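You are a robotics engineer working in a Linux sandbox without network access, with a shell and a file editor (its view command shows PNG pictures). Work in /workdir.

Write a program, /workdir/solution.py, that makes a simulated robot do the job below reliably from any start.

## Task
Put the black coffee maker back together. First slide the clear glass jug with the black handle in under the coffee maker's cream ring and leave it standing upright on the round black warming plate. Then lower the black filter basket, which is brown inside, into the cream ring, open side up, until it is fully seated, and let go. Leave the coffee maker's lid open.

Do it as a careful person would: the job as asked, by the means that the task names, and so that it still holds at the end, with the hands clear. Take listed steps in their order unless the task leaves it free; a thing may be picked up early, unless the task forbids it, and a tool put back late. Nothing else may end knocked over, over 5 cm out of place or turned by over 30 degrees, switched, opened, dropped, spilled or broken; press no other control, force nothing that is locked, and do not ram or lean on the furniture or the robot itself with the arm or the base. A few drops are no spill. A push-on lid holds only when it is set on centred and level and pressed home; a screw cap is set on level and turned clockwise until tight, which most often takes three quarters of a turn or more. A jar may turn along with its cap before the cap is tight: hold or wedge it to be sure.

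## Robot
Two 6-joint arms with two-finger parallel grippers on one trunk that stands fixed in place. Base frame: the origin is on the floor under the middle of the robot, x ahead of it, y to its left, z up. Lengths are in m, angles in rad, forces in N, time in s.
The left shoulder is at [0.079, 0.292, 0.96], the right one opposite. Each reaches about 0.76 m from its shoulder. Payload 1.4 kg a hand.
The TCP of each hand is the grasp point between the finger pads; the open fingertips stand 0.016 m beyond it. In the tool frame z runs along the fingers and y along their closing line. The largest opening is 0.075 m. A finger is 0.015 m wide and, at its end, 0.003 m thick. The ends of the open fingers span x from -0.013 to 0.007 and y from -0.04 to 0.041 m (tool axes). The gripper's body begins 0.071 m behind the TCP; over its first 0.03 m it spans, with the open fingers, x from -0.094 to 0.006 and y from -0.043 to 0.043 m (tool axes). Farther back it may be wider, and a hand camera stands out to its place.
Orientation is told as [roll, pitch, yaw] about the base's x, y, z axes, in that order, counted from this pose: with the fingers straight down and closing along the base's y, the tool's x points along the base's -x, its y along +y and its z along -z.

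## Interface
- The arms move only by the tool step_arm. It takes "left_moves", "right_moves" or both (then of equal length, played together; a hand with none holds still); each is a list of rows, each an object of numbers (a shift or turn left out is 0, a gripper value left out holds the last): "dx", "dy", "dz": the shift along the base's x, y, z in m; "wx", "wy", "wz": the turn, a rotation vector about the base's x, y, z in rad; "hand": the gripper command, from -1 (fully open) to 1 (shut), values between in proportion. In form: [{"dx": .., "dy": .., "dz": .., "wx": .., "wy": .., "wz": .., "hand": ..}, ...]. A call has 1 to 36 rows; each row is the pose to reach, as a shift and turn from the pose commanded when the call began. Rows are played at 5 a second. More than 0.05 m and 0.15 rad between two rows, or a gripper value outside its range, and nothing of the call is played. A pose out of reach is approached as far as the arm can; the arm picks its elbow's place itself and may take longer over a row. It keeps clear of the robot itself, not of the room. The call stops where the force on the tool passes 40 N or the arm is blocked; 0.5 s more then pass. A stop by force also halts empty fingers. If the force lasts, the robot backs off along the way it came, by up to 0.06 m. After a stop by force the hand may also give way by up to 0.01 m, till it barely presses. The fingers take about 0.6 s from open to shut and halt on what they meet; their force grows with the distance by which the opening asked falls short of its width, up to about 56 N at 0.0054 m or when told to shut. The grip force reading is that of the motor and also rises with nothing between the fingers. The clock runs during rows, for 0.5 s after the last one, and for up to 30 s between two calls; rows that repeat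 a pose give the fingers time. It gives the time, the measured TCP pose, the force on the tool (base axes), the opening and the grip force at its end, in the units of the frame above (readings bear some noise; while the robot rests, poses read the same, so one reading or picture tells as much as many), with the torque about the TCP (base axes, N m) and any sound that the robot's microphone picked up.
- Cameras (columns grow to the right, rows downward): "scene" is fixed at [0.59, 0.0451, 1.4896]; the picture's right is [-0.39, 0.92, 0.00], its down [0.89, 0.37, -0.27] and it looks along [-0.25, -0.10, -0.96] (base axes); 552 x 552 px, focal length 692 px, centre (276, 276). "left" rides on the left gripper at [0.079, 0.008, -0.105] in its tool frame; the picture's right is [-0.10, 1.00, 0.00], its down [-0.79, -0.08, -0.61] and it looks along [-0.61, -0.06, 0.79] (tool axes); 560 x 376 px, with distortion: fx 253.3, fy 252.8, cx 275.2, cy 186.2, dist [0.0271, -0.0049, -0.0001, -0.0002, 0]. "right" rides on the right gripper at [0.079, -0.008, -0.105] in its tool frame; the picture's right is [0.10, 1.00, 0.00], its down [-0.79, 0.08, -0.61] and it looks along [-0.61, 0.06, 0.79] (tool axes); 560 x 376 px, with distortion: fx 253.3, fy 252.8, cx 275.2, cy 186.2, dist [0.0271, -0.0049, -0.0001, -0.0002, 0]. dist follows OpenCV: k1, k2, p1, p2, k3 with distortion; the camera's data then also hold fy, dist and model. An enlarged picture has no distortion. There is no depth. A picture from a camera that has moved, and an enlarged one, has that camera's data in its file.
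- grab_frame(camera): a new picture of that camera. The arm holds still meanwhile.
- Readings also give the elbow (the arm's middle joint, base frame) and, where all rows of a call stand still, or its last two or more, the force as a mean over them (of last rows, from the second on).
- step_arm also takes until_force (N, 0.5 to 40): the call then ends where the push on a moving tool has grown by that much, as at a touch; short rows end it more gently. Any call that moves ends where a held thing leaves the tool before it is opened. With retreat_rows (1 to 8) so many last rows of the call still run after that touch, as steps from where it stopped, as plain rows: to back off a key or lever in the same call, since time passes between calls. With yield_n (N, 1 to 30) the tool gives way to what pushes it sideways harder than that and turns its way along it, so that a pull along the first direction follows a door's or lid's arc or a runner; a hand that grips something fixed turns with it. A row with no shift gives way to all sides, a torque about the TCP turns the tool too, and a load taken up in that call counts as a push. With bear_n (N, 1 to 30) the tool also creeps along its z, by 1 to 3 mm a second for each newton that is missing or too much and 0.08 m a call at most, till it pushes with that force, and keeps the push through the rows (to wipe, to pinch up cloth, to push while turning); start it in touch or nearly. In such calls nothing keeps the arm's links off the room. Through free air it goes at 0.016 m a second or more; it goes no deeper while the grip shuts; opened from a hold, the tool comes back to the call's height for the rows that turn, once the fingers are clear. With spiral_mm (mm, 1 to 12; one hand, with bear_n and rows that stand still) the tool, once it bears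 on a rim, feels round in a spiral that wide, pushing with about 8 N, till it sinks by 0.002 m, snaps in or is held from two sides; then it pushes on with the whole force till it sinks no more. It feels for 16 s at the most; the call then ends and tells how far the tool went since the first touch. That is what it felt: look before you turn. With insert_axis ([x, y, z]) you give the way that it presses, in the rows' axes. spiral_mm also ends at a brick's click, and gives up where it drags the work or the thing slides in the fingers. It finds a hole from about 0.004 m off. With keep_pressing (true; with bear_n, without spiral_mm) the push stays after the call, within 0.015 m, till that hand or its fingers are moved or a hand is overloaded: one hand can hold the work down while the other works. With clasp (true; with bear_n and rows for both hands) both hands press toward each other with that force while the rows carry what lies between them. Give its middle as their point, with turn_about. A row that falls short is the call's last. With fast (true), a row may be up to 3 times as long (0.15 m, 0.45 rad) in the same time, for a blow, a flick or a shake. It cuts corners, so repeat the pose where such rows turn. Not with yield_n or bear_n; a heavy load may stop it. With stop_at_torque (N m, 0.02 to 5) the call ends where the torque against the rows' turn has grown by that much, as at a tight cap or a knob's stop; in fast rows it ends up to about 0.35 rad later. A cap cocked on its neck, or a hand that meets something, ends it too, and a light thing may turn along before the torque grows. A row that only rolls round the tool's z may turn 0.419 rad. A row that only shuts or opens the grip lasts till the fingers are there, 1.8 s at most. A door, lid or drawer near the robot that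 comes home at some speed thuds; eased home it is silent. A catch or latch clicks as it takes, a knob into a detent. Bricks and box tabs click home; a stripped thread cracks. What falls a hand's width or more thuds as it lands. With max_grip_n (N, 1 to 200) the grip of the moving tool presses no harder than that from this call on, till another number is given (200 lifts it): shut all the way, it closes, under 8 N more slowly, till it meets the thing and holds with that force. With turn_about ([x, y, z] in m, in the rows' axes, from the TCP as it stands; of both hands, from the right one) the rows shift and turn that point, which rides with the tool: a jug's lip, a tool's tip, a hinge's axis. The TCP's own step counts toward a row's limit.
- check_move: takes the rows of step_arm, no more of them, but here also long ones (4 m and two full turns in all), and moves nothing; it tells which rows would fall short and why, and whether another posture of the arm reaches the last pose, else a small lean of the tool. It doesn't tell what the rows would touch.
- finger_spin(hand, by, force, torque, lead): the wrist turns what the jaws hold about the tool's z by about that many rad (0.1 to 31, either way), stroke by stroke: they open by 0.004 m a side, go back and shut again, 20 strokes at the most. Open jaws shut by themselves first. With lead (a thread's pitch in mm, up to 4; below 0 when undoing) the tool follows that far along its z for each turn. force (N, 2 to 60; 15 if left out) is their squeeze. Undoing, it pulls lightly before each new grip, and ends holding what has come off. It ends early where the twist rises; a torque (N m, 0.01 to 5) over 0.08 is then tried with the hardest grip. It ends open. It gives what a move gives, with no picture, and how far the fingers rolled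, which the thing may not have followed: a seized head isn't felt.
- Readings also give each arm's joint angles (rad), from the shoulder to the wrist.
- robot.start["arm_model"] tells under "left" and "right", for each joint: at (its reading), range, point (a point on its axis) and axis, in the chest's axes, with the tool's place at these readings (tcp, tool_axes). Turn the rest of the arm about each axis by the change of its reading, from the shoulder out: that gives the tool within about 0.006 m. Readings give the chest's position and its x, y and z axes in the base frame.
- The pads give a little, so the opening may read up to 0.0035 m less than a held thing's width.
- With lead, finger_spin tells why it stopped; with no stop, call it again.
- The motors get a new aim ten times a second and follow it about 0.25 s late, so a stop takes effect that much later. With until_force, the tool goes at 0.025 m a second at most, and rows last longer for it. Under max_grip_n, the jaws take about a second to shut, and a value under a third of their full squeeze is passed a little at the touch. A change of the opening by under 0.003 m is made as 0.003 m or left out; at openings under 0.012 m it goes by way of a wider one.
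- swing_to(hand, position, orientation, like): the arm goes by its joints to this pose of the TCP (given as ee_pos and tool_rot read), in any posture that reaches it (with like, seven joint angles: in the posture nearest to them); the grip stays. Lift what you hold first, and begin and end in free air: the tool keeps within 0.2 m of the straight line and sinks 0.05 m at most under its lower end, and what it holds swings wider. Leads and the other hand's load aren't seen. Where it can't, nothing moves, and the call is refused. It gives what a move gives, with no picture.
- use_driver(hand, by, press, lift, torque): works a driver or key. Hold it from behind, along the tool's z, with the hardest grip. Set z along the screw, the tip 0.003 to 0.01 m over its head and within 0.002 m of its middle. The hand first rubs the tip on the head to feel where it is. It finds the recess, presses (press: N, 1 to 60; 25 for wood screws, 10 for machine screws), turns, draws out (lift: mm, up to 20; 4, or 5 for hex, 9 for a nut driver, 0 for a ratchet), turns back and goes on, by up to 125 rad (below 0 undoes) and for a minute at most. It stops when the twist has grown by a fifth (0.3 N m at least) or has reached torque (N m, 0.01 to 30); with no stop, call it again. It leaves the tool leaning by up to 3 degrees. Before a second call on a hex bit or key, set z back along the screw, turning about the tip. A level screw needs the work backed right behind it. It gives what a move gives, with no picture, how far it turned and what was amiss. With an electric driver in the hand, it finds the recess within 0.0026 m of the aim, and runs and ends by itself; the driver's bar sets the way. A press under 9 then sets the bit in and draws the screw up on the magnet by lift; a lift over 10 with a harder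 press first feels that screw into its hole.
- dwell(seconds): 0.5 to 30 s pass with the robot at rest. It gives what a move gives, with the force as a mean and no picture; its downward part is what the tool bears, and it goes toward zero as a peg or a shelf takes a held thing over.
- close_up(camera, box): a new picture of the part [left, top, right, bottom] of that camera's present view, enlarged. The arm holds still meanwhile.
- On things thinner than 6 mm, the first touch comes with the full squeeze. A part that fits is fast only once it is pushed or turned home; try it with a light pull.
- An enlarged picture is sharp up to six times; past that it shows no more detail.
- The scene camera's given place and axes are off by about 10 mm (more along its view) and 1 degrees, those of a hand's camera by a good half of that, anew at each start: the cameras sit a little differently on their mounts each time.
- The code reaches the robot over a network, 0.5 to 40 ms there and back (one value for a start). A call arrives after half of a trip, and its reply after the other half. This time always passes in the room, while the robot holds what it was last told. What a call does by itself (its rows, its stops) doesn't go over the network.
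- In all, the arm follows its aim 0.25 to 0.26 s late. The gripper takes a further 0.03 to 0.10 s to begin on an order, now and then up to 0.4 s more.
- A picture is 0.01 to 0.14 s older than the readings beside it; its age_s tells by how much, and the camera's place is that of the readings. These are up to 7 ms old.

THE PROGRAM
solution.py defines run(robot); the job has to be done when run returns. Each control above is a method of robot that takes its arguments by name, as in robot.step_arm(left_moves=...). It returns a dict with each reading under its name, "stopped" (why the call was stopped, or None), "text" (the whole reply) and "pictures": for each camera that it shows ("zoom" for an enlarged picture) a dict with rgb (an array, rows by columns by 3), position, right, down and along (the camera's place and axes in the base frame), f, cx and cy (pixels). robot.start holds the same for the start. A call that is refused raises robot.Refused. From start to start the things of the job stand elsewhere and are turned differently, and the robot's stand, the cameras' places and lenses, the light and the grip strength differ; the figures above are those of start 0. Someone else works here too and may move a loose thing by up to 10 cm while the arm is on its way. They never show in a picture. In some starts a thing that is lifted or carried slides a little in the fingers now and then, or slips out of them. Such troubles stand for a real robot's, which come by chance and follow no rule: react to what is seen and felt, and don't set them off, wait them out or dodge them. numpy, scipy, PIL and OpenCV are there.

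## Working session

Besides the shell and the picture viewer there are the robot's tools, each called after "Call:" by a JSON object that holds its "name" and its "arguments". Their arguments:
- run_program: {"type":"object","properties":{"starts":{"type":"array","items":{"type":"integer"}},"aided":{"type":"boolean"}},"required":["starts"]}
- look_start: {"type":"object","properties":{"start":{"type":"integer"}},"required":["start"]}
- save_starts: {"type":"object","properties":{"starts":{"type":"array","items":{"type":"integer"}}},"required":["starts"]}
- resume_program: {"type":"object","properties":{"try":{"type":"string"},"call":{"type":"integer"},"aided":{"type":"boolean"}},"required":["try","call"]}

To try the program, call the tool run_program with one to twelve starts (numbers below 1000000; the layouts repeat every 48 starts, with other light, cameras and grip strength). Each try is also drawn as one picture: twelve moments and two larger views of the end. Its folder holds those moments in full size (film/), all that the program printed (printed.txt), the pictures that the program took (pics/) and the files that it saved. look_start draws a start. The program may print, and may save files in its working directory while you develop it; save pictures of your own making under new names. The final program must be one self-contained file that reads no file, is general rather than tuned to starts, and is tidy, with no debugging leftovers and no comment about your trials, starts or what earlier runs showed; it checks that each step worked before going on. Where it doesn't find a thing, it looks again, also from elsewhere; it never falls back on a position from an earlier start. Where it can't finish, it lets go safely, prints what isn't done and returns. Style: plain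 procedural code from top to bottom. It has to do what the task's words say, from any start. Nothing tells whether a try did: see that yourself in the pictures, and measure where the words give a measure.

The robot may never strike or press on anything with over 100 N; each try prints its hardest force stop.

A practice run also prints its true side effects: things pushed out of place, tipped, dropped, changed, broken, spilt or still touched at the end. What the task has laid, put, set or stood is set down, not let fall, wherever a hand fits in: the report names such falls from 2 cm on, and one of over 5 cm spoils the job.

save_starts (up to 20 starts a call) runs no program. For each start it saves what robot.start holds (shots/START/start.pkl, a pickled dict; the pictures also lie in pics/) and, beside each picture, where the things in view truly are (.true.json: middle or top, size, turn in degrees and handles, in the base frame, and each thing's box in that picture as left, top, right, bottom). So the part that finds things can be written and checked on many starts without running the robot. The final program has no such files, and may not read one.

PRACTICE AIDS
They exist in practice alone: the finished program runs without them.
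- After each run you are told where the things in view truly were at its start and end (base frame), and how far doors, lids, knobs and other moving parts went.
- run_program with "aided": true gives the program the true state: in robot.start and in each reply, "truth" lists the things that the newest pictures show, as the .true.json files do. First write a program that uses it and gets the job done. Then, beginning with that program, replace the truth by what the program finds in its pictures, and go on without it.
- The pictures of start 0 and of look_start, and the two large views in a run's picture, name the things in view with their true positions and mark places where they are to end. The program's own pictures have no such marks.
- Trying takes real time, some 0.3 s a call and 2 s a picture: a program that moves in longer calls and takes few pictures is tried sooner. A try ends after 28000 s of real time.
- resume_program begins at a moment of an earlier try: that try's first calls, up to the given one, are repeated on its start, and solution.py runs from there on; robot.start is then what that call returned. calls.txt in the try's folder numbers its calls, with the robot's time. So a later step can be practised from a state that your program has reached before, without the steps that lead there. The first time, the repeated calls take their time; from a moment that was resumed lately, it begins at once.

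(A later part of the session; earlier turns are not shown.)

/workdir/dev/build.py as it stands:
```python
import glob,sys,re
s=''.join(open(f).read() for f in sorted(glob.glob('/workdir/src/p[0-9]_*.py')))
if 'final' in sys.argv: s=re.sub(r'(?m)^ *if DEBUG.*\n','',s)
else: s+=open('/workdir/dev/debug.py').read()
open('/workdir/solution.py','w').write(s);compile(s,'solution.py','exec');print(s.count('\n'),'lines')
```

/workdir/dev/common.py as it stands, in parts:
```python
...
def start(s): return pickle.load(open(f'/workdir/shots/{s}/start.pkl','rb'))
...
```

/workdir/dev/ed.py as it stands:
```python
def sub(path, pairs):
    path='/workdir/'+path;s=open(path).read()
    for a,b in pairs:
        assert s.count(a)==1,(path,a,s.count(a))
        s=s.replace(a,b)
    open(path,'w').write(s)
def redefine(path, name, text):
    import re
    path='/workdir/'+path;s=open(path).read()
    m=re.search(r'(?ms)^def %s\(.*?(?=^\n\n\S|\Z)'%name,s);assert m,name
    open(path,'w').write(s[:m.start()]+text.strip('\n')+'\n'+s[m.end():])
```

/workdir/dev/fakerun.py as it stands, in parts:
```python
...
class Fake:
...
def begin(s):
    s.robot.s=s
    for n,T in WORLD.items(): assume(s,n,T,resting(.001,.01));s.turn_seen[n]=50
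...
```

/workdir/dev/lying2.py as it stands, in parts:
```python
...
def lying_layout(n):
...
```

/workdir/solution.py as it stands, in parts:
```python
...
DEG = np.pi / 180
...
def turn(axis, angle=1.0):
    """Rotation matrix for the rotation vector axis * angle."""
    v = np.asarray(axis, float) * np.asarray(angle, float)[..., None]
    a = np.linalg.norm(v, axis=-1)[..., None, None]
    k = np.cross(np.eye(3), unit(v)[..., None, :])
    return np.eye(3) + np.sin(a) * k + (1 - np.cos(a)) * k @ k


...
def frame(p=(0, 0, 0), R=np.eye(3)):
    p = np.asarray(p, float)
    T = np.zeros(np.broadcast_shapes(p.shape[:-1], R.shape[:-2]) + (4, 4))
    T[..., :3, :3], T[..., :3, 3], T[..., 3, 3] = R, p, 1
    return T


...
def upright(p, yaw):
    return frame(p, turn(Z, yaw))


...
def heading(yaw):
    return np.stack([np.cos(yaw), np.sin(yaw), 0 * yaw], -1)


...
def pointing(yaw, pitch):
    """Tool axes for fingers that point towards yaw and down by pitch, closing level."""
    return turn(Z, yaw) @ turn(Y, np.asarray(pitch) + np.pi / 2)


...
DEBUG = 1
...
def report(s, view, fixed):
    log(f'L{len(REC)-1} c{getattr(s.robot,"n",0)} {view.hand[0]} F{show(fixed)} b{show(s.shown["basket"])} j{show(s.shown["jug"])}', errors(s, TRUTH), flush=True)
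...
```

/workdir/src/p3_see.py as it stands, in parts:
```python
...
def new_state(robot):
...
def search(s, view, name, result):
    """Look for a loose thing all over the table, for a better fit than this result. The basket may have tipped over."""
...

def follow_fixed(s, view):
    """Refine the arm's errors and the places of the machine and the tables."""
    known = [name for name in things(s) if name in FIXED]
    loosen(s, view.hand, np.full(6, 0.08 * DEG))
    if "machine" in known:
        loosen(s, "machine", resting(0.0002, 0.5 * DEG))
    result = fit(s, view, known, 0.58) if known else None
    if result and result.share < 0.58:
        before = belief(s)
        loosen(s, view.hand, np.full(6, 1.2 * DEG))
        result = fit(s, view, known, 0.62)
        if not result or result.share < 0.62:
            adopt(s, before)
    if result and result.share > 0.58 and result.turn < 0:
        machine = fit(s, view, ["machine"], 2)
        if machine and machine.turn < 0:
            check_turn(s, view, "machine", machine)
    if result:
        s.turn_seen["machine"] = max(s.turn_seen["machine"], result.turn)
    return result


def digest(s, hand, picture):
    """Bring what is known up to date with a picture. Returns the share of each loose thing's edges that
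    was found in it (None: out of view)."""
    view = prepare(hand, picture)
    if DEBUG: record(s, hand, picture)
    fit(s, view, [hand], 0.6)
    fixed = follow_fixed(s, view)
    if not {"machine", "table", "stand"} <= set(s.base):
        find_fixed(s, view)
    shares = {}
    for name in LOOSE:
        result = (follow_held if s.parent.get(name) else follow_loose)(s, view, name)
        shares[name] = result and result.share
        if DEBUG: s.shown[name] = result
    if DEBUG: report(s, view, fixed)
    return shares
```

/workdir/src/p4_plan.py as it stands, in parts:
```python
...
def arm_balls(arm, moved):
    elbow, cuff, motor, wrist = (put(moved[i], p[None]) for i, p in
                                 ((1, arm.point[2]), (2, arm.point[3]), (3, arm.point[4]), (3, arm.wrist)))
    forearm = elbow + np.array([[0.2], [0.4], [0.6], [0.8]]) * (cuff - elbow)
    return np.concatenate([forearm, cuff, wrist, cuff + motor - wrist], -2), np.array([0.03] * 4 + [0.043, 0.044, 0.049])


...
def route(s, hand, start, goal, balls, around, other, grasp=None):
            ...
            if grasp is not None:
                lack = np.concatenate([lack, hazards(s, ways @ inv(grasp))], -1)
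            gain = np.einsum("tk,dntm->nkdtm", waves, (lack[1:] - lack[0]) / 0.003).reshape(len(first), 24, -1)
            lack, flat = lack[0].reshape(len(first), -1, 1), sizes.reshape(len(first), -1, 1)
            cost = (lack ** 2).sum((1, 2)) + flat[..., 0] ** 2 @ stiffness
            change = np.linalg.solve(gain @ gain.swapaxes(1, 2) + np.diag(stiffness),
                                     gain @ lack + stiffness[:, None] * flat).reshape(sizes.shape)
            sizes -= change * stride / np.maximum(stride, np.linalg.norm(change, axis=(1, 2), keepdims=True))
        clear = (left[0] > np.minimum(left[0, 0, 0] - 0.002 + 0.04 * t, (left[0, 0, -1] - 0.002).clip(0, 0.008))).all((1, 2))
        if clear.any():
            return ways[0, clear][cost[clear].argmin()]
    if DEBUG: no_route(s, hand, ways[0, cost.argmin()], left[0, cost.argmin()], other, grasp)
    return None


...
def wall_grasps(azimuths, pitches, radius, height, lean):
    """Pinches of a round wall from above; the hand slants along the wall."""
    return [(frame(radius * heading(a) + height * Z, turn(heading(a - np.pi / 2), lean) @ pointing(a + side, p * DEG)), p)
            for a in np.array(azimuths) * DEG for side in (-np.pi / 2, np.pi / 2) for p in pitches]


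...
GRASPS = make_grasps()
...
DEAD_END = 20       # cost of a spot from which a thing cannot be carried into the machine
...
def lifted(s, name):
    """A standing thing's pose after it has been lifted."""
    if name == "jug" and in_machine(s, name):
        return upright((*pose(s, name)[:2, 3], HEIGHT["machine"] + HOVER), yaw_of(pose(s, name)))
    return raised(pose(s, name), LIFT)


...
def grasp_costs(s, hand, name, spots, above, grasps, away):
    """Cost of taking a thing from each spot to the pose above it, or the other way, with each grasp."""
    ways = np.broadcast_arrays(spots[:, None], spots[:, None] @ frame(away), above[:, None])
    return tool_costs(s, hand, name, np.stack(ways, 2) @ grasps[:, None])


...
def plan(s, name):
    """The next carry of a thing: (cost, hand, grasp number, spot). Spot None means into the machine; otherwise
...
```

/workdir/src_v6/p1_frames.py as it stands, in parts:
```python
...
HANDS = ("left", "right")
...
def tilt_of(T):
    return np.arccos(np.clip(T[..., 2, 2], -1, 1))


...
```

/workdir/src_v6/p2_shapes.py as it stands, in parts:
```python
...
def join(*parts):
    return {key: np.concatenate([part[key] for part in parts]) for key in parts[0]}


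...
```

View /workdir/runs/027_start52/film.png

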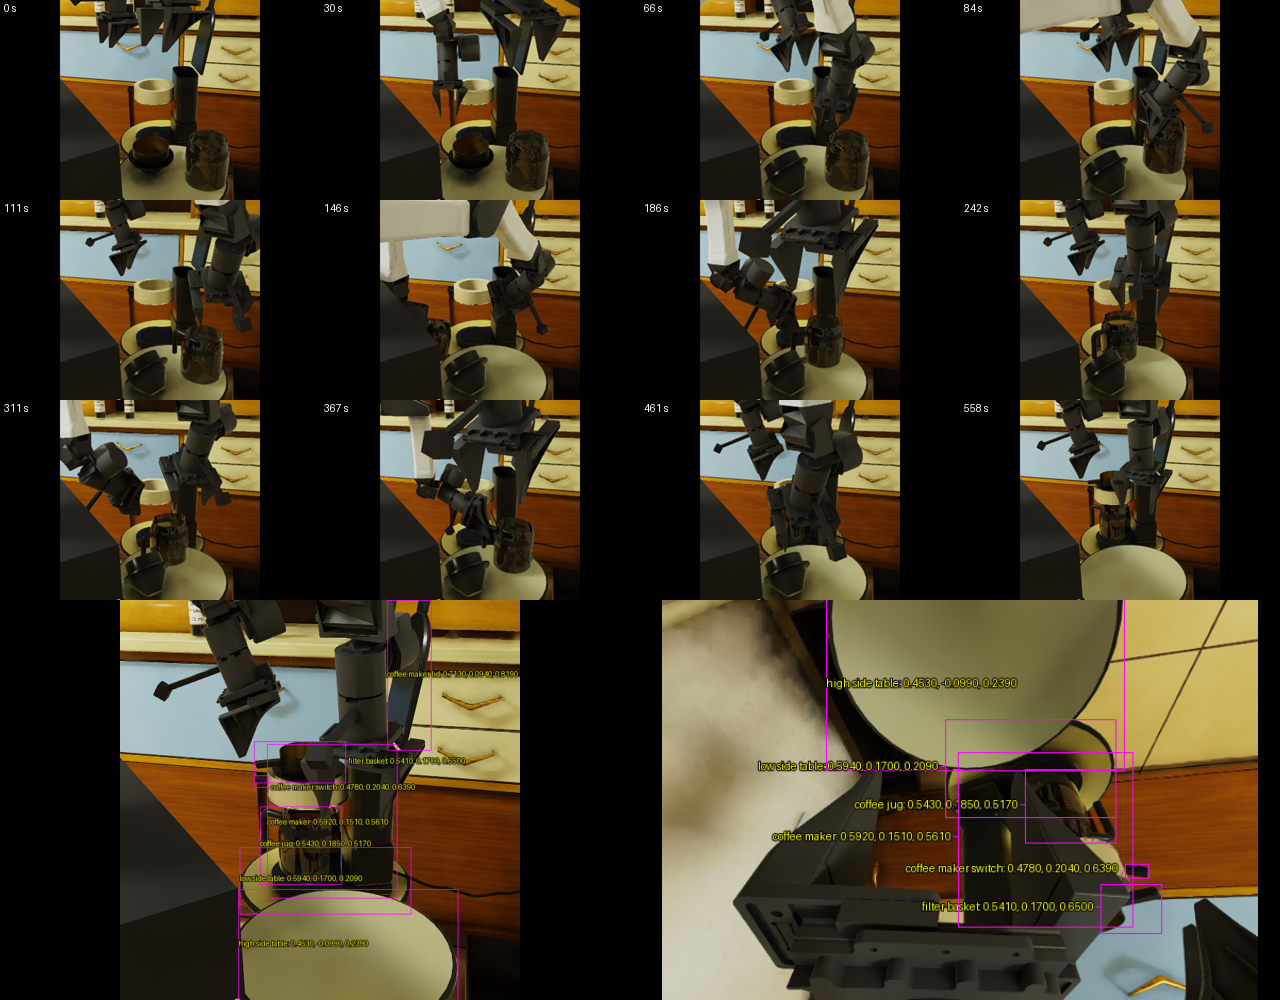

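```bash
cd /workdir && grep -n -B5 -A3 "cannot be set\|no clear" runs/027_start52/log.txt runs/027_start64/log.txt -h | cut -c1-175 | head -70; grep PLAN runs/027_start52/log.txt; python dev/outs.py 27 | tail
```

```text
72-L28 c69 l F0.61/62/-1 b0.80/49/12 j0.77/95/16 M[-2 4]-1 Jh[ 0 10 1]-1 t3/4 B[-6 10 1]-2 t55/55
73-  m l9 [-2  2  0] 0.4 F [-1  0  0] w 0.0144 
74-  m r12 [-3  1 -4] 0.5 F [-10  -3   3] w 0.075 
75-L29 c72 r F0.75/218/51 b- j0.82/171/30 M[-2 5]-1 Jh[-5 13 0]-0 t26/25 B[-6 10 1]-2 t55/55
76-L30 c73 l F0.72/118/32 b- j0.84/102/29 M[-2 5]-1 Jh[-4 10 0]-1 t26/26 B[-6 10 1]-2 t55/55
77:Setback: the jug cannot be set down as it is held now
78-  m r26 [-3  1 -3] 0.7 F [ 3  1 -2] w 0.075 
79-L31 c75 r F0.74/341/37 b0.95/102/15 j0.87/137/0 M[-3 5]-1 Jh[-3 11 0]-1 t26/26 B[-10 10 1]-1 t54/55
80-L32 c76 l F0.77/143/30 b- j0.85/100/27 M[-3 5]-1 Jh[-4 10 0]-1 t26/26 B[-10 10 1]-1 t54/55
--
136-  m l2 [1 1 0] 0.5 F [-1  1  2] w 0.0437 
137-  m l8 [ 1  3 -1] 0.4 F [ 0 -1 -6] w 0.0146 
138-L52 c136 r F0.84/368/70 b0.93/73/15 j0.85/197/25 M[-3 5]-1 Jh[-6 9 -1]-1 t9/9 B[-10 10 -1]-1 t56/55
139-L53 c137 l F0.72/125/37 b0.85/71/13 j0.82/109/30 M[-3 5]-1 Jh[-5 8 0]-1 t9/9 B[-8 10 0]-2 t56/55
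140-  m l6 [ 2 -1  4] 0.9 F [-1  1  0] w 0.0146 
141:Setback: no clear way for the jug
142-  m r15 [-2 -1 -4] 0.3 F [ 4  1 -3] w 0.075 
143-L54 c140 r F0.77/203/31 b0.91/165/4 j0.75/104/20 M[-3 5]-1 Jh[-6 7 2]-2 t10/12 B[-10 10 1]-1 t54/55
144-L55 c141 l F0.80/116/38 b0.96/80/14 j0.77/75/16 M[-3 5]-1 Jh[-5 8 0]-2 t11/12 B[-11 9 1]-1 t55/55
--
168-  m l2 [0 0 0] 0.3 F [-1  2  4] w 0.044 
169-  m l8 [-2  5 -5] 0.8 F [ 1 -1 -6] w 0.0147 
170-L63 c166 r F0.84/408/40 b0.99/78/9 j0.83/186/28 M[-3 5]-1 Jh[-7 9 -1]-1 t0/0 B[-9 10 -1]-2 t53/52
171-L64 c167 l F0.79/137/39 b0.84/109/0 j0.85/130/27 M[-3 5]-1 Jh[-6 8 1]-0 t1/0 B[-11 10 1]-2 t53/52
172-  m l3 [1 1 3] 0.6 F [ 0  1 -5] w 0.0147 
173:Setback: no clear way for the jug
174-  m r10 [ 0 -2  0] 0.9 F [ 2  0 -3] w 0.075 
175-L65 c170 r F0.74/211/51 b0.76/49/12 j0.89/197/24 M[-3 5]-2 Jh[-6 9 -1]-1 t0/0 B[-8 10 0]-1 t53/52
176-L66 c171 l F0.78/130/39 b0.93/112/0 j0.85/127/24 M[-3 5]-1 Jh[-5 8 0]-1 t0/0 B[-9 11 1]-1 t52/52
--
105-L44 c103 l F0.63/90/42 b- j0.80/90/25 M[2 4]1 Jh[ 1 -1 3]0 t14/15 B[6 2 1]2 t0/0
106-  m l11 [3 2 2] 0.7 F [-1 -1 -1] w 0.0146 
107-  m r19 [ 1 -1  0] 0.2 F [-2 -2  2] w 0.075 
108-L45 c106 r F0.77/295/66 b- j0.78/165/9 M[3 4]1 Jh[1 2 0]1 t15/16 B[6 2 1]2 t0/0
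109-L46 c107 l F0.95/164/86 b0.76/85/14 j0.79/71/11 M[3 4]0 Jh[0 3 1]0 t15/16 B[ 3 -2 1]-1 t0/0
110:Setback: the jug cannot be set down as it is held now
111-  m r11 [-4  0 -2] 0.4 F [-1  1 -2] w 0.075 
112-L47 c109 r F0.81/365/52 b- j0.65/35/4 M[3 4]1 Jh[-1 4 -5]-0 t18/16 B[ 4 -2 1]-1 t0/0
113-L48 c110 l F0.91/161/87 b0.78/90/12 j0.83/80/23 M[3 4]0 Jh[ 0 6 -1]1 t16/16 B[ 3 -5 1]-1 t0/0
PLAN basket 4.3 left #10 az90 p62 [ 0.349 -0.162] 90
PLAN jug 4.8 right #16 az90 p60 [ 0.521 -0.136] 105
PLAN jug 1.0 left #4 az0 p30 home
PLAN jug inf left #0 az0 p20 home
PLAN jug 1.2 left #5 az0 p30 home
PLAN jug 1.1 left #2 az0 p25 home
PLAN jug inf left #0 az0 p20 home
PLAN jug 1.4 left #0 az0 p20 home
PLAN jug 1.6 left #0 az0 p20 home
PLAN jug inf left #0 az0 p20 home
PLAN jug 1.1 left #1 az0 p20 home
PLAN basket 0.5 left #50 az-60 p76 home
027_start28 jug #4H row 10 moved 3cm h6 r7 tobasket19 -> tilt 0 z 0.547
027_start52 jug #5H row 9 moved 10cm h5 r13 tobasket21 -> tilt 0 z 0.547
027_start52 jug #0H row 5 moved 10cm h8 r11 tobasket21 -> tilt 0 z 0.547
```

```bash
cd /workdir && python dev/outs.py 17 | cut -c1-120; python dev/build.py final; awk 'length>120{print FILENAME": "FNR": "length}' solution.py; python -m pyflakes solution.py 2>&1 | head; python dev/build.py
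```

```text
019_start19 during lift
019_start21 jug #4 row 6 moved 7cm h7 r16 tobasket19 -> tilt 0 z 0.547
020_start28 jug #6 row 7 moved 6cm h7 r13 tobasket20 -> tilt 0 z 0.547
020_start31 jug #0H row 5 moved 3cm h12 r9 tobasket19 -> tilt 0 z 0.547
020_start71 jug #31 row 16 moved 5cm h9 r14 tobasket21 -> tilt 110 z 0.073
021_start22 jug #4H row 8 moved 9cm h6 r15 tobasket18 -> tilt 90 z 0.047
021_start5 jug #8 row 10 moved 5cm h4 r11 tobasket17 -> tilt 0 z 0.547
021_start71 jug #4H row 5 moved 2cm h11 r12 tobasket19 -> tilt 0 z 0.547
021_start71 jug #8 row 4 moved 1cm h7 r9 tobasket17 -> tilt 0 z 0.547
022_start20 jug #7 row 7 moved 3cm h6 r8 tobasket16 -> tilt 0 z 0.547
022_start22 jug #8 row 8 moved 3cm h14 r12 tobasket21 -> tilt 90 z 0.55
022_start27 jug #8 row 5 moved 3cm h10 r4 tobasket12 -> tilt 0 z 0.547
025_start52 jug #4H row 5 moved 4cm h12 r13 tobasket18 -> tilt 0 z 0.547
025_start52 jug #4H row 4 moved 6cm h17 r6 tobasket12 -> tilt 90 z 0.527
025_start58 jug #2H row 5 moved 3cm h11 r13 tobasket20 -> tilt 0 z 0.547
025_start58 during lift
025_start58 jug #5H row 5 moved 7cm h17 r4 tobasket11 -> tilt 180 z 0.068
026_start22 jug #7 row 7 moved 0cm h5 r9 tobasket15 -> tilt 0 z 0.547
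026_start28 jug #4H row 5 moved 3cm h6 r8 tobasket19 -> tilt 0 z 0.547
026_start31 jug #5H row 5 moved 13cm h6 r8 tobasket18 -> tilt 0 z 0.547
026_start5 jug #2H row 8 moved 7cm h7 r10 tobasket19 -> tilt 0 z 0.547
027_start28 jug #4H row 10 moved 3cm h6 r7 tobasket19 -> tilt 0 z 0.547
027_start52 jug #5H row 9 moved 10cm h5 r13 tobasket21 -> tilt 0 z 0.547
027_start52 jug #0H row 5 moved 10cm h8 r11 tobasket21 -> tilt 0 z 0.547
1495 lines
solution.py: 813: 121
solution.py: 913: 125
solution.py: 952: 122
python3.13: No module named pyflakes
1570 lines
```

```bash
cd /workdir && python - <<'E'
exec(open('dev/ed.py').read())
sub('src/p4_plan.py',[
("""    return np.concatenate([forearm, cuff, wrist, cuff + motor - wrist], -2), np.array([0.03] * 4 + [0.043, 0.044, 0.049])
""","""    centres = np.concatenate([forearm, cuff, wrist, cuff + motor - wrist], -2)
    return centres, np.array([0.03] * 4 + [0.043, 0.044, 0.049])
"""),
("""        clear = (left[0] > np.minimum(left[0, 0, 0] - 0.002 + 0.04 * t, (left[0, 0, -1] - 0.002).clip(0, 0.008))).all((1, 2))
""","""        at_start, at_goal = left[0, 0, [0, -1]] - 0.002
        clear = (left[0] > np.minimum(at_start + 0.04 * t, at_goal.clip(0, 0.008))).all((1, 2))
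"""),
("""    return [(frame(radius * heading(a) + height * Z, turn(heading(a - np.pi / 2), lean) @ pointing(a + side, p * DEG)), p)
            for a in np.array(azimuths) * DEG for side in (-np.pi / 2, np.pi / 2) for p in pitches]
""","""    return [(upright(0 * Z, a * DEG) @ frame((radius, 0, height), turn(Y, -lean) @ pointing(side * DEG, p * DEG)), p)
            for a in azimuths for side in (-90, 90) for p in pitches]
"""),
('"""Pinches of a round wall from above; the hand slants along the wall."""','"""Pinches of a round wall from above, each with the pitch at which the hand slants along the wall."""'),
])
E
python - <<'E'
import glob,numpy as np
G=[]
for d in ('src_v6','src'):
    g={}
    for f in sorted(glob.glob(f'/workdir/{d}/p[0-9]_*.py')): exec(open(f).read(),g)
    G.append(g['GRASPS'])
for n in G[0]: print(n,[abs(a-b).max() for a,b in zip(G[0][n],G[1][n])])
E
python dev/build.py final; awk 'length>120{print FILENAME": "FNR": "length}' solution.py; python - <<'E'
import ast,re
src=open('/workdir/solution.py').read();t=ast.parse(src)
names=[n.name for n in t.body if isinstance(n,ast.FunctionDef)]+[x.id for n in t.body if isinstance(n,ast.Assign) for tt in n.targets for x in ast.walk(tt) if isinstance(x,ast.Name)]
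print('unused',[n for n in names if len(re.findall(r'\b%s\b'%n,src))<2])
top=set(names)
for f in t.body:
    if isinstance(f,ast.FunctionDef):
        st={x.id for x in ast.walk(f) if isinstance(x,ast.Name) and isinstance(x.ctx,ast.Store)}|{a.arg for a in f.args.args}
        ld={x.id for x in ast.walk(f) if isinstance(x,ast.Name) and isinstance(x.ctx,ast.Load)}
        if st&top: print('shadow',f.name,st&top)
        if st-ld-{'_'}: print('unused local',f.name,st-ld-{'_'})
E
python dev/build.py
```

```text
jug [np.float64(2.6894597660032105e-12), np.float64(0.0), np.float64(0.0)]
basket [np.float64(2.717381875072533e-12), np.float64(1.2390782844207138e-13), np.float64(0.0)]
1497 lines
unused ['run']
shadow loft {'step'}
shadow capped {'step'}
shadow outline {'gap'}
shadow scan {'distance', 'step'}
unused local digest {'fixed'}
shadow tool_costs {'step'}
shadow plan {'take'}
1572 lines
```

```bash
cd /workdir && python - <<'E'
import re
exec(open('dev/ed.py').read())
def rename(path,fn,a,b):
    p='/workdir/'+path;s=open(p).read()
    m=re.search(r'(?ms)^def %s\(.*?(?=^\n\n\S|\Z)'%fn,s);body=m.group(0)
    parts=re.split(r'(""".*?""")',body,flags=re.S)
    body=''.join(x if x.startswith('"""') else re.sub(r'(?<![\w.])%s\b(?!\()'%a,b,x) for x in parts)
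    open(p,'w').write(s[:m.start()]+body+s[m.end():])
rename('src/p2_shapes.py','loft','step','spacing');rename('src/p2_shapes.py','capped','step','spacing')
rename('src/p3_see.py','outline','gap','aside');rename('src/p3_see.py','scan','distance','least');rename('src/p3_see.py','scan','step','stride')
rename('src/p4_plan.py','tool_costs','step','i');rename('src/p4_plan.py','plan','take','taking')
sub('src/p3_see.py',[("    fixed = follow_fixed(s, view)\n","    follow_fixed(s, view)\n"),("if DEBUG: report(s, view, fixed)","if DEBUG: report(s, view, s.shown['fixed'])"),
("""        s.turn_seen["machine"] = max(s.turn_seen["machine"], result.turn)
    return result
""","""        s.turn_seen["machine"] = max(s.turn_seen["machine"], result.turn)
    if DEBUG: s.shown['fixed'] = result
""")])
E
diff -r src_v6 src | grep '^>' | cut -c1-140; python dev/build.py final; awk 'length>120{print FILENAME": "FNR": "length}' solution.py; python dev/build.py
```

```text
> def loft(rings, shades, spacing=0.006):
>     count = np.ceil(np.round(np.linalg.norm(edge[:, 3:6] - edge[:, :3], axis=1) / spacing, 2)).astype(int)
> def capped(rings, shade=DARK, spacing=0.006):
>     return loft([0 * rings[0] + rings[0].mean(0), *rings, 0 * rings[-1] + rings[-1].mean(0)], shade, spacing)
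>     (near, before), (far, after) = (cast(faces, (spot + aside * normal) / depth) for aside in (-0.0004, 0.0004))
>     stride = max(0.0025, 0.012 * np.linalg.norm(put(eye, poses[:1, :3, 3])))
>     across = stride * np.arange(-(radius // stride), radius // stride + 1)
>     for T, least in taken:
>         shifts = shifts[gap(frame(shifts) @ poses[0], T) > least]
>     for poses, least in POSTURES[name]:
>         places += [T for T in scan(s, view, name, frame(middle) @ poses, 0.16, taken=[(T, least) for T in others])
>     if DEBUG: s.shown['fixed'] = result
>     follow_fixed(s, view)
>     if DEBUG: report(s, view, s.shown['fixed'])
>     centres = np.concatenate([forearm, cuff, wrist, cuff + motor - wrist], -2)
>     return centres, np.array([0.03] * 4 + [0.043, 0.044, 0.049])
>     moved = links(arm, joints_for(arm, T))
>     upper_arm = put(moved[1], np.linspace(arm.point[1], arm.point[2], 4))
>     return np.r_[np.c_[upper_arm, np.full(4, 0.045)], np.c_[arm_balls(arm, moved)], moved_balls(T, balls)]
>         at_start, at_goal = left[0, 0, [0, -1]] - 0.002
>         clear = (left[0] > np.minimum(at_start + 0.04 * t, at_goal.clip(0, 0.008))).all((1, 2))
>     """Pinches of a round wall from above, each with the pitch at which the hand slants along the wall."""
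>     return [(upright(0 * Z, a * DEG) @ frame((radius, 0, height), turn(Y, -lean) @ pointing(side * DEG, p * DEG)), p)
>             for a in azimuths for side in (-90, 90) for p in pitches]
>     for i in range(flat.shape[1]):
>         cost[k] += strain(margins(s, hand, flat[k, i], around, hand_balls(GAPE))) / flat.shape[1]
>     taking = {h: s.tried[name, h].copy() for h in HANDS}
>             taking[h] += np.where((np.arange(len(grasps)) == s.grasp_number) & (h == holder), 0, np.inf)
>             taking[h] += liking + grasp_costs(s, h, name, pose(s, name)[None], lifted(s, name)[None], grasps, away)[0]
>     options = [((taking[h] + home[h]).min() + extra, h, (taking[h] + home[h]).argmin(), None) for h in HANDS]
>             k = np.isfinite(np.minimum(taking[h], home[h]))
>             total = taking[h] + there[h] + (2.5 + stand + np.minimum(onward, DEAD_END))[:, None]
1496 lines
1572 lines
```

```bash
cd /workdir && cat dev/lying2.py; cat dev/fakerun.py; grep -h "t5[0-9]/5[0-9]\|/4[0-9]$\|/5[0-9]$" runs/027_*/log.txt -l
```

```text
import sys
exec(open('/workdir/dev/fakerun.py').read().split("if __name__")[0])
def lying_layout(n):
    W=world(truth(n%36));g=np.random.default_rng(n)
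    if n%2==0: W['jug']=W['machine']@upright((0,0,0),50*DEG*g.choice([-1,1]))
    while True:
        roll=g.uniform(-np.pi,np.pi);tilt=np.interp(abs(roll),[0,.3,.6],[42,45,55])
        R=turn(Z,g.uniform(0,7))@turn(Y,tilt*DEG)@turn(Z,roll)
        c=W['table'][:3,3]+heading(np.array(g.uniform(0,7)))*.11*g.uniform()**.5
        p=c-R@(0,0,.05);p[2]=.48+.021*np.sin(tilt*DEG)+.001;T=frame(p,R);B=BALLS['basket']
        if clearances({k:W[k] for k in ('jug','machine')},put(T,B[:,:3]),B[:,3]).min()>.003: W['basket']=T;return W
if __name__=='__main__':
  for n in eval(sys.argv[1]):
    WORLD=lying_layout(n);t=time.time();r=Fake(n%36);T=WORLD['basket'];print(n,f'dir{np.degrees(np.arctan2(T[1,2],T[0,2])):.0f} t{tilt_of(T)/DEG:.0f}',end=' ');run(r);print('   ',f'{time.time()-t:.0f}s calls {r.n} rows {r.rows}',flush=True)
# kinematic dry run: belief = truth, no vision
exec(open('/workdir/dev/lib.py').read())
DEBUG=1
class Refused(Exception): pass
class Fake:
    Refused=Refused
    def __init__(me,n): me.start=start(n);me.n=0;me.rows=0
    def step_arm(me,**kw):
        s=me.s;kw.pop('max_grip_n',0);(k,rows),=kw.items();h=k.split('_')[0];me.n+=1;me.rows+=len(rows)
        last=np.zeros(6)
        for r in rows:
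            v=np.array([r.get(a,0) for a in ('dx','dy','dz','wx','wy','wz')])
            if np.linalg.norm(v[:3]-last[:3])>.05 or np.linalg.norm(rotvec(turn(v[3:])@turn(last[3:]).T))>.15: raise Refused('row too long')
            last=v
        T=tool_pose(s.arm[h],readings(s,h));T=frame(T[:3,3]+v[:3],turn(v[3:])@T[:3,:3])
        q=np.zeros(7);q[JOINTS]=joints_for(s.arm[h],T);out={h+'_joint angles':q,'stopped':None}
        for r in rows:
            if 'hand' in r: out[h+'_grip_width']=max(.01,(1-r['hand'])/2*.075)
        return out
    def grab_frame(me,camera): return dict(pictures={camera:None})
FRICTION=np.zeros(6);STIFFNESS=np.full(6,1e9)
def digest(s,h,p): return dict(jug=.9,basket=.9)
def begin(s):
    s.robot.s=s
    for n,T in WORLD.items(): assume(s,n,T,resting(.001,.01));s.turn_seen[n]=50
def moved(*a): pass
def log(*a): pass
def planned(s,name,cost,hand,number,spot):
    if number is None: return
    T = GRASPS[name][0][number]
    print(f'[{name[0]} {cost:.1f} {hand[0]} az{np.degrees(np.arctan2(T[1,3],T[0,3])):.0f} p{np.degrees(np.arcsin(-T[2,2])):.0f}', ']' if spot is None else f'-> {((spot-pose(s,"table"))[:2,3]*100).round().astype(int)} {yaw_of(spot)/DEG:.0f}]',end=' ')
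def no_route(s, hand, way, left, other, up):
    print('\n   NOROUTE', hand, 'load' if up is not None else 'empty', other is not None, 'from', way[0,:3,3].round(2), (left[0]*1e3).clip(None,99).astype(int), 'to', way[-1,:3,3].round(2), (left[-1]*1e3).clip(None,99).astype(int), 'min', (left.min(0)*1e3).clip(None,99).astype(int), left.argmin(0))
def layout(n):
    W=world(truth(n%36))
    if n<36: return W
    g=np.random.default_rng(n);name=LOOSE[g.integers(2)];oth=[k for k in LOOSE if k!=name][0]
    while True:
        T=frame(heading(np.array(g.uniform(0,7)))*g.uniform(.03,.1))@W[name]@upright((0,0,0),g.normal(0,.4))
        B=BALLS[name]
        if gap(T,W['table'])<.115 and (clearances({oth:W[oth],'machine':W['machine']},put(T,B[:,:3]),B[:,3])/(1,.7)).min()>.004: W[name]=T;return W
if __name__=='__main__':
    for n in eval(sys.argv[1]):
        WORLD=layout(n);t=time.time();r=Fake(n%36);print(n,end=' ');run(r);print('   ',f'{time.time()-t:.0f}s calls {r.n} rows {r.rows}',flush=True)
runs/027_start52/log.txt
runs/027_start66/log.txt
```

```bash
cd /workdir && grep -n "t5[0-9]/5[0-9]\|/4[0-9]$\|/5[0-9]$\|PLAN\|Setback" runs/027_start66/log.txt | cut -c1-150 | tail -14; cat > /tmp/why.py <<'E'
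exec(open('/workdir/dev/lying2.py').read().split("if __name__=='__main__':\n  for")[0])
np.set_printoptions(precision=2,suppress=True,linewidth=160)
for n in range(0,120,2):
    WORLD=lying_layout(n);T=WORLD['basket'];d=np.degrees(np.arctan2(T[1,2],T[0,2]))
    r=Fake(n%36);s=new_state(r);begin(s)
    c=plan(s,'basket')
    if np.isfinite(c[0]): continue
    G,A,L=GRASPS['basket'];o=[]
    for h in HANDS:
        tk=grasp_costs(s,h,'basket',T[None],lifted(s,'basket')[None],G,A)[0];k=np.nonzero(np.isfinite(tk))[0]
        o.append([(round(np.degrees(np.arctan2(G[i][1,3],G[i][0,3]))),round(np.degrees(np.arcsin(-G[i][2,2]))),round(np.degrees(np.arcsin(-(T@G[i])[2,2])))) for i in k][:4])
    print(n,f'dir{d:.0f} t{tilt_of(T)/DEG:.0f}',T[:2,3],o)
E
python /tmp/why.py
```

```text
70:PLAN jug 0.8 right #5 az0 p30 home
113:PLAN basket 0.4 left #4 az60 p62 home
119:L49 c119 l F0.37/-12/0 b0.65/42/-2 j- M[9 4]1 J[9 4 0]2 t0/0 B[ 3 -9 0]61 t44/51
120:Setback: the basket is not where it was
122:L50 c121 r F0.82/314/20 b0.87/116/4 j0.87/110/15 M[9 4]1 J[9 5 0]2 t0/0 B[14 2 -2]3 t49/51
124:L51 c123 l F0.86/517/41 b0.77/82/12 j0.84/123/51 M[9 4]2 J[8 5 0]1 t0/0 B[13 -1 -1]1 t50/51
125:PLAN basket 0.5 left #37 az-120 p62 home
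127:L52 c125 r F0.84/485/42 b0.89/185/0 j0.86/186/37 M[9 4]2 J[9 5 0]2 t0/0 B[13 1 -1]4 t50/51
129:L53 c127 l F0.85/87/0 b0.81/122/-4 j- M[9 4]2 J[9 5 0]2 t0/0 B[13 0 0]4 t51/51
131:L54 c129 l F1.00/47/0 b0.91/148/0 j- M[9 4]2 J[9 5 0]2 t0/0 B[13 1 0]4 t51/51
133:L55 c131 l F0.82/31/0 b0.83/120/0 j- M[9 4]2 J[9 5 0]2 t0/0 B[14 0 0]4 t51/51
136:L56 c135 r F0.83/421/40 b0.83/121/0 j0.86/186/38 M[9 4]1 J[8 5 0]2 t0/0 Bh[14 -1 2]1 t50/50
137:L57 c136 l F0.89/37/0 b0.87/127/1 j- M[9 4]1 J[8 5 0]2 t0/0 Bh[14 0 1]1 t50/50
140:L58 c139 l F1.00/46/0 b0.90/139/1 j- M[9 4]1 J[8 5 0]2 t0/0 Bh[13 3 0]1 t40/40
0 dir16 t55 [ 0.51 -0.1 ] [[], []]
2 dir-33 t55 [0.52 0.01] [[], []]
40 dir18 t55 [ 0.5  -0.07] [[], []]
56 dir33 t55 [ 0.48 -0.16] [[], []]
60 dir22 t55 [ 0.46 -0.09] [[], []]
78 dir-152 t55 [ 0.55 -0.18] [[], []]
96 dir-140 t55 [ 0.37 -0.13] [[], []]
116 dir24 t55 [ 0.49 -0.09] [[], []]
```

```bash
cd /workdir && cat > /tmp/why.py <<'E'
exec(open('/workdir/dev/lying2.py').read().split("if __name__=='__main__':\n  for")[0])
np.set_printoptions(precision=2,suppress=True,linewidth=160)
base=[c.copy() for c in GRASPS['basket']]
def extra(ps,h,az=range(60,301,30)):
    rows=[(T,-.055*T[:3,2],4.) for T,p in wall_grasps(az,ps,.05,h,0.)]
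    return [np.array(c) for c in zip(*rows)]
sets={'base':[], 'p20':[extra((20,),.09)],'p90':[extra((90,104),.083)],'p20+90':[extra((20,),.09),extra((90,104),.083)],
 'p20+90+az':[extra((20,),.09),extra((90,104),.083),extra((34,62),.083,range(45,316,30))],'p10':[extra((20,),.09),extra((10,),.093),extra((90,104),.083)]}
bad={k:[] for k in sets}
N=range(int(sys.argv[1]),400,4)
for n in N:
    WORLD=lying_layout(n);T=WORLD['basket'];d=np.degrees(np.arctan2(T[1,2],T[0,2]))
    for k,ex in sets.items():
        GRASPS['basket']=[np.concatenate([b]+[e[i] for e in ex]) for i,b in enumerate(base)]
        r=Fake(n%36);s=new_state(r);begin(s)
        c=plan(s,'basket')
        if np.isfinite(c[0]) and c[0]<DEAD_END:
            if k=='base': break
        else: bad[k].append((n,round(d)))
for k in bad: print(k,len(bad[k]),'/',len(N),bad[k])
E
export OMP_NUM_THREADS=1; python /tmp/why.py 0 > /tmp/a.txt & python /tmp/why.py 2 > /tmp/b.txt; wait; cat /tmp/a.txt /tmp/b.txt
```

```text
Still running in the background as job /tmp/bash_jobs.1000/76a8678838ca (pid 9560).
```

```bash
cd /workdir; for i in $(seq 50); do [ -f /tmp/bash_jobs.1000/76a8678838ca/rc ] && break; sleep 10; done; cat /tmp/a.txt /tmp/b.txt; cat /tmp/bash_jobs.1000/76a8678838ca/stderr; ps aux | grep why.py | head -3
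```

```text
base 16 / 100 [(0, 16), (40, 18), (56, 33), (60, 22), (96, -140), (116, 24), (156, 39), (176, 14), (192, 4), (200, 12), (220, -1), (236, 9), (288, 8), (336, 26), (364, 4), (376, 38)]
p20 7 / 100 [(0, 16), (40, 18), (60, 22), (96, -140), (116, 24), (192, 4), (200, 12)]
p90 15 / 100 [(0, 16), (40, 18), (56, 33), (60, 22), (116, 24), (156, 39), (176, 14), (192, 4), (200, 12), (220, -1), (236, 9), (288, 8), (336, 26), (364, 4), (376, 38)]
p20+90 6 / 100 [(0, 16), (40, 18), (60, 22), (116, 24), (192, 4), (200, 12)]
p20+90+az 6 / 100 [(0, 16), (40, 18), (60, 22), (116, 24), (192, 4), (200, 12)]
p10 1 / 100 [(0, 16)]
base 15 / 100 [(2, -33), (78, -152), (126, 27), (154, 82), (174, 10), (178, 1), (214, 19), (226, 21), (230, 7), (262, -4), (266, 6), (306, 60), (318, 22), (326, -11), (378, 58)]
p20 3 / 100 [(78, -152), (214, 19), (230, 7)]
p90 14 / 100 [(2, -33), (126, 27), (154, 82), (174, 10), (178, 1), (214, 19), (226, 21), (230, 7), (262, -4), (266, 6), (306, 60), (318, 22), (326, -11), (378, 58)]
p20+90 2 / 100 [(214, 19), (230, 7)]
p20+90+az 2 / 100 [(214, 19), (230, 7)]
p10 0 / 100 []
agent     9686  0.0  0.0   4320  2700 ?        S    14:29   0:00 grep why.py
```

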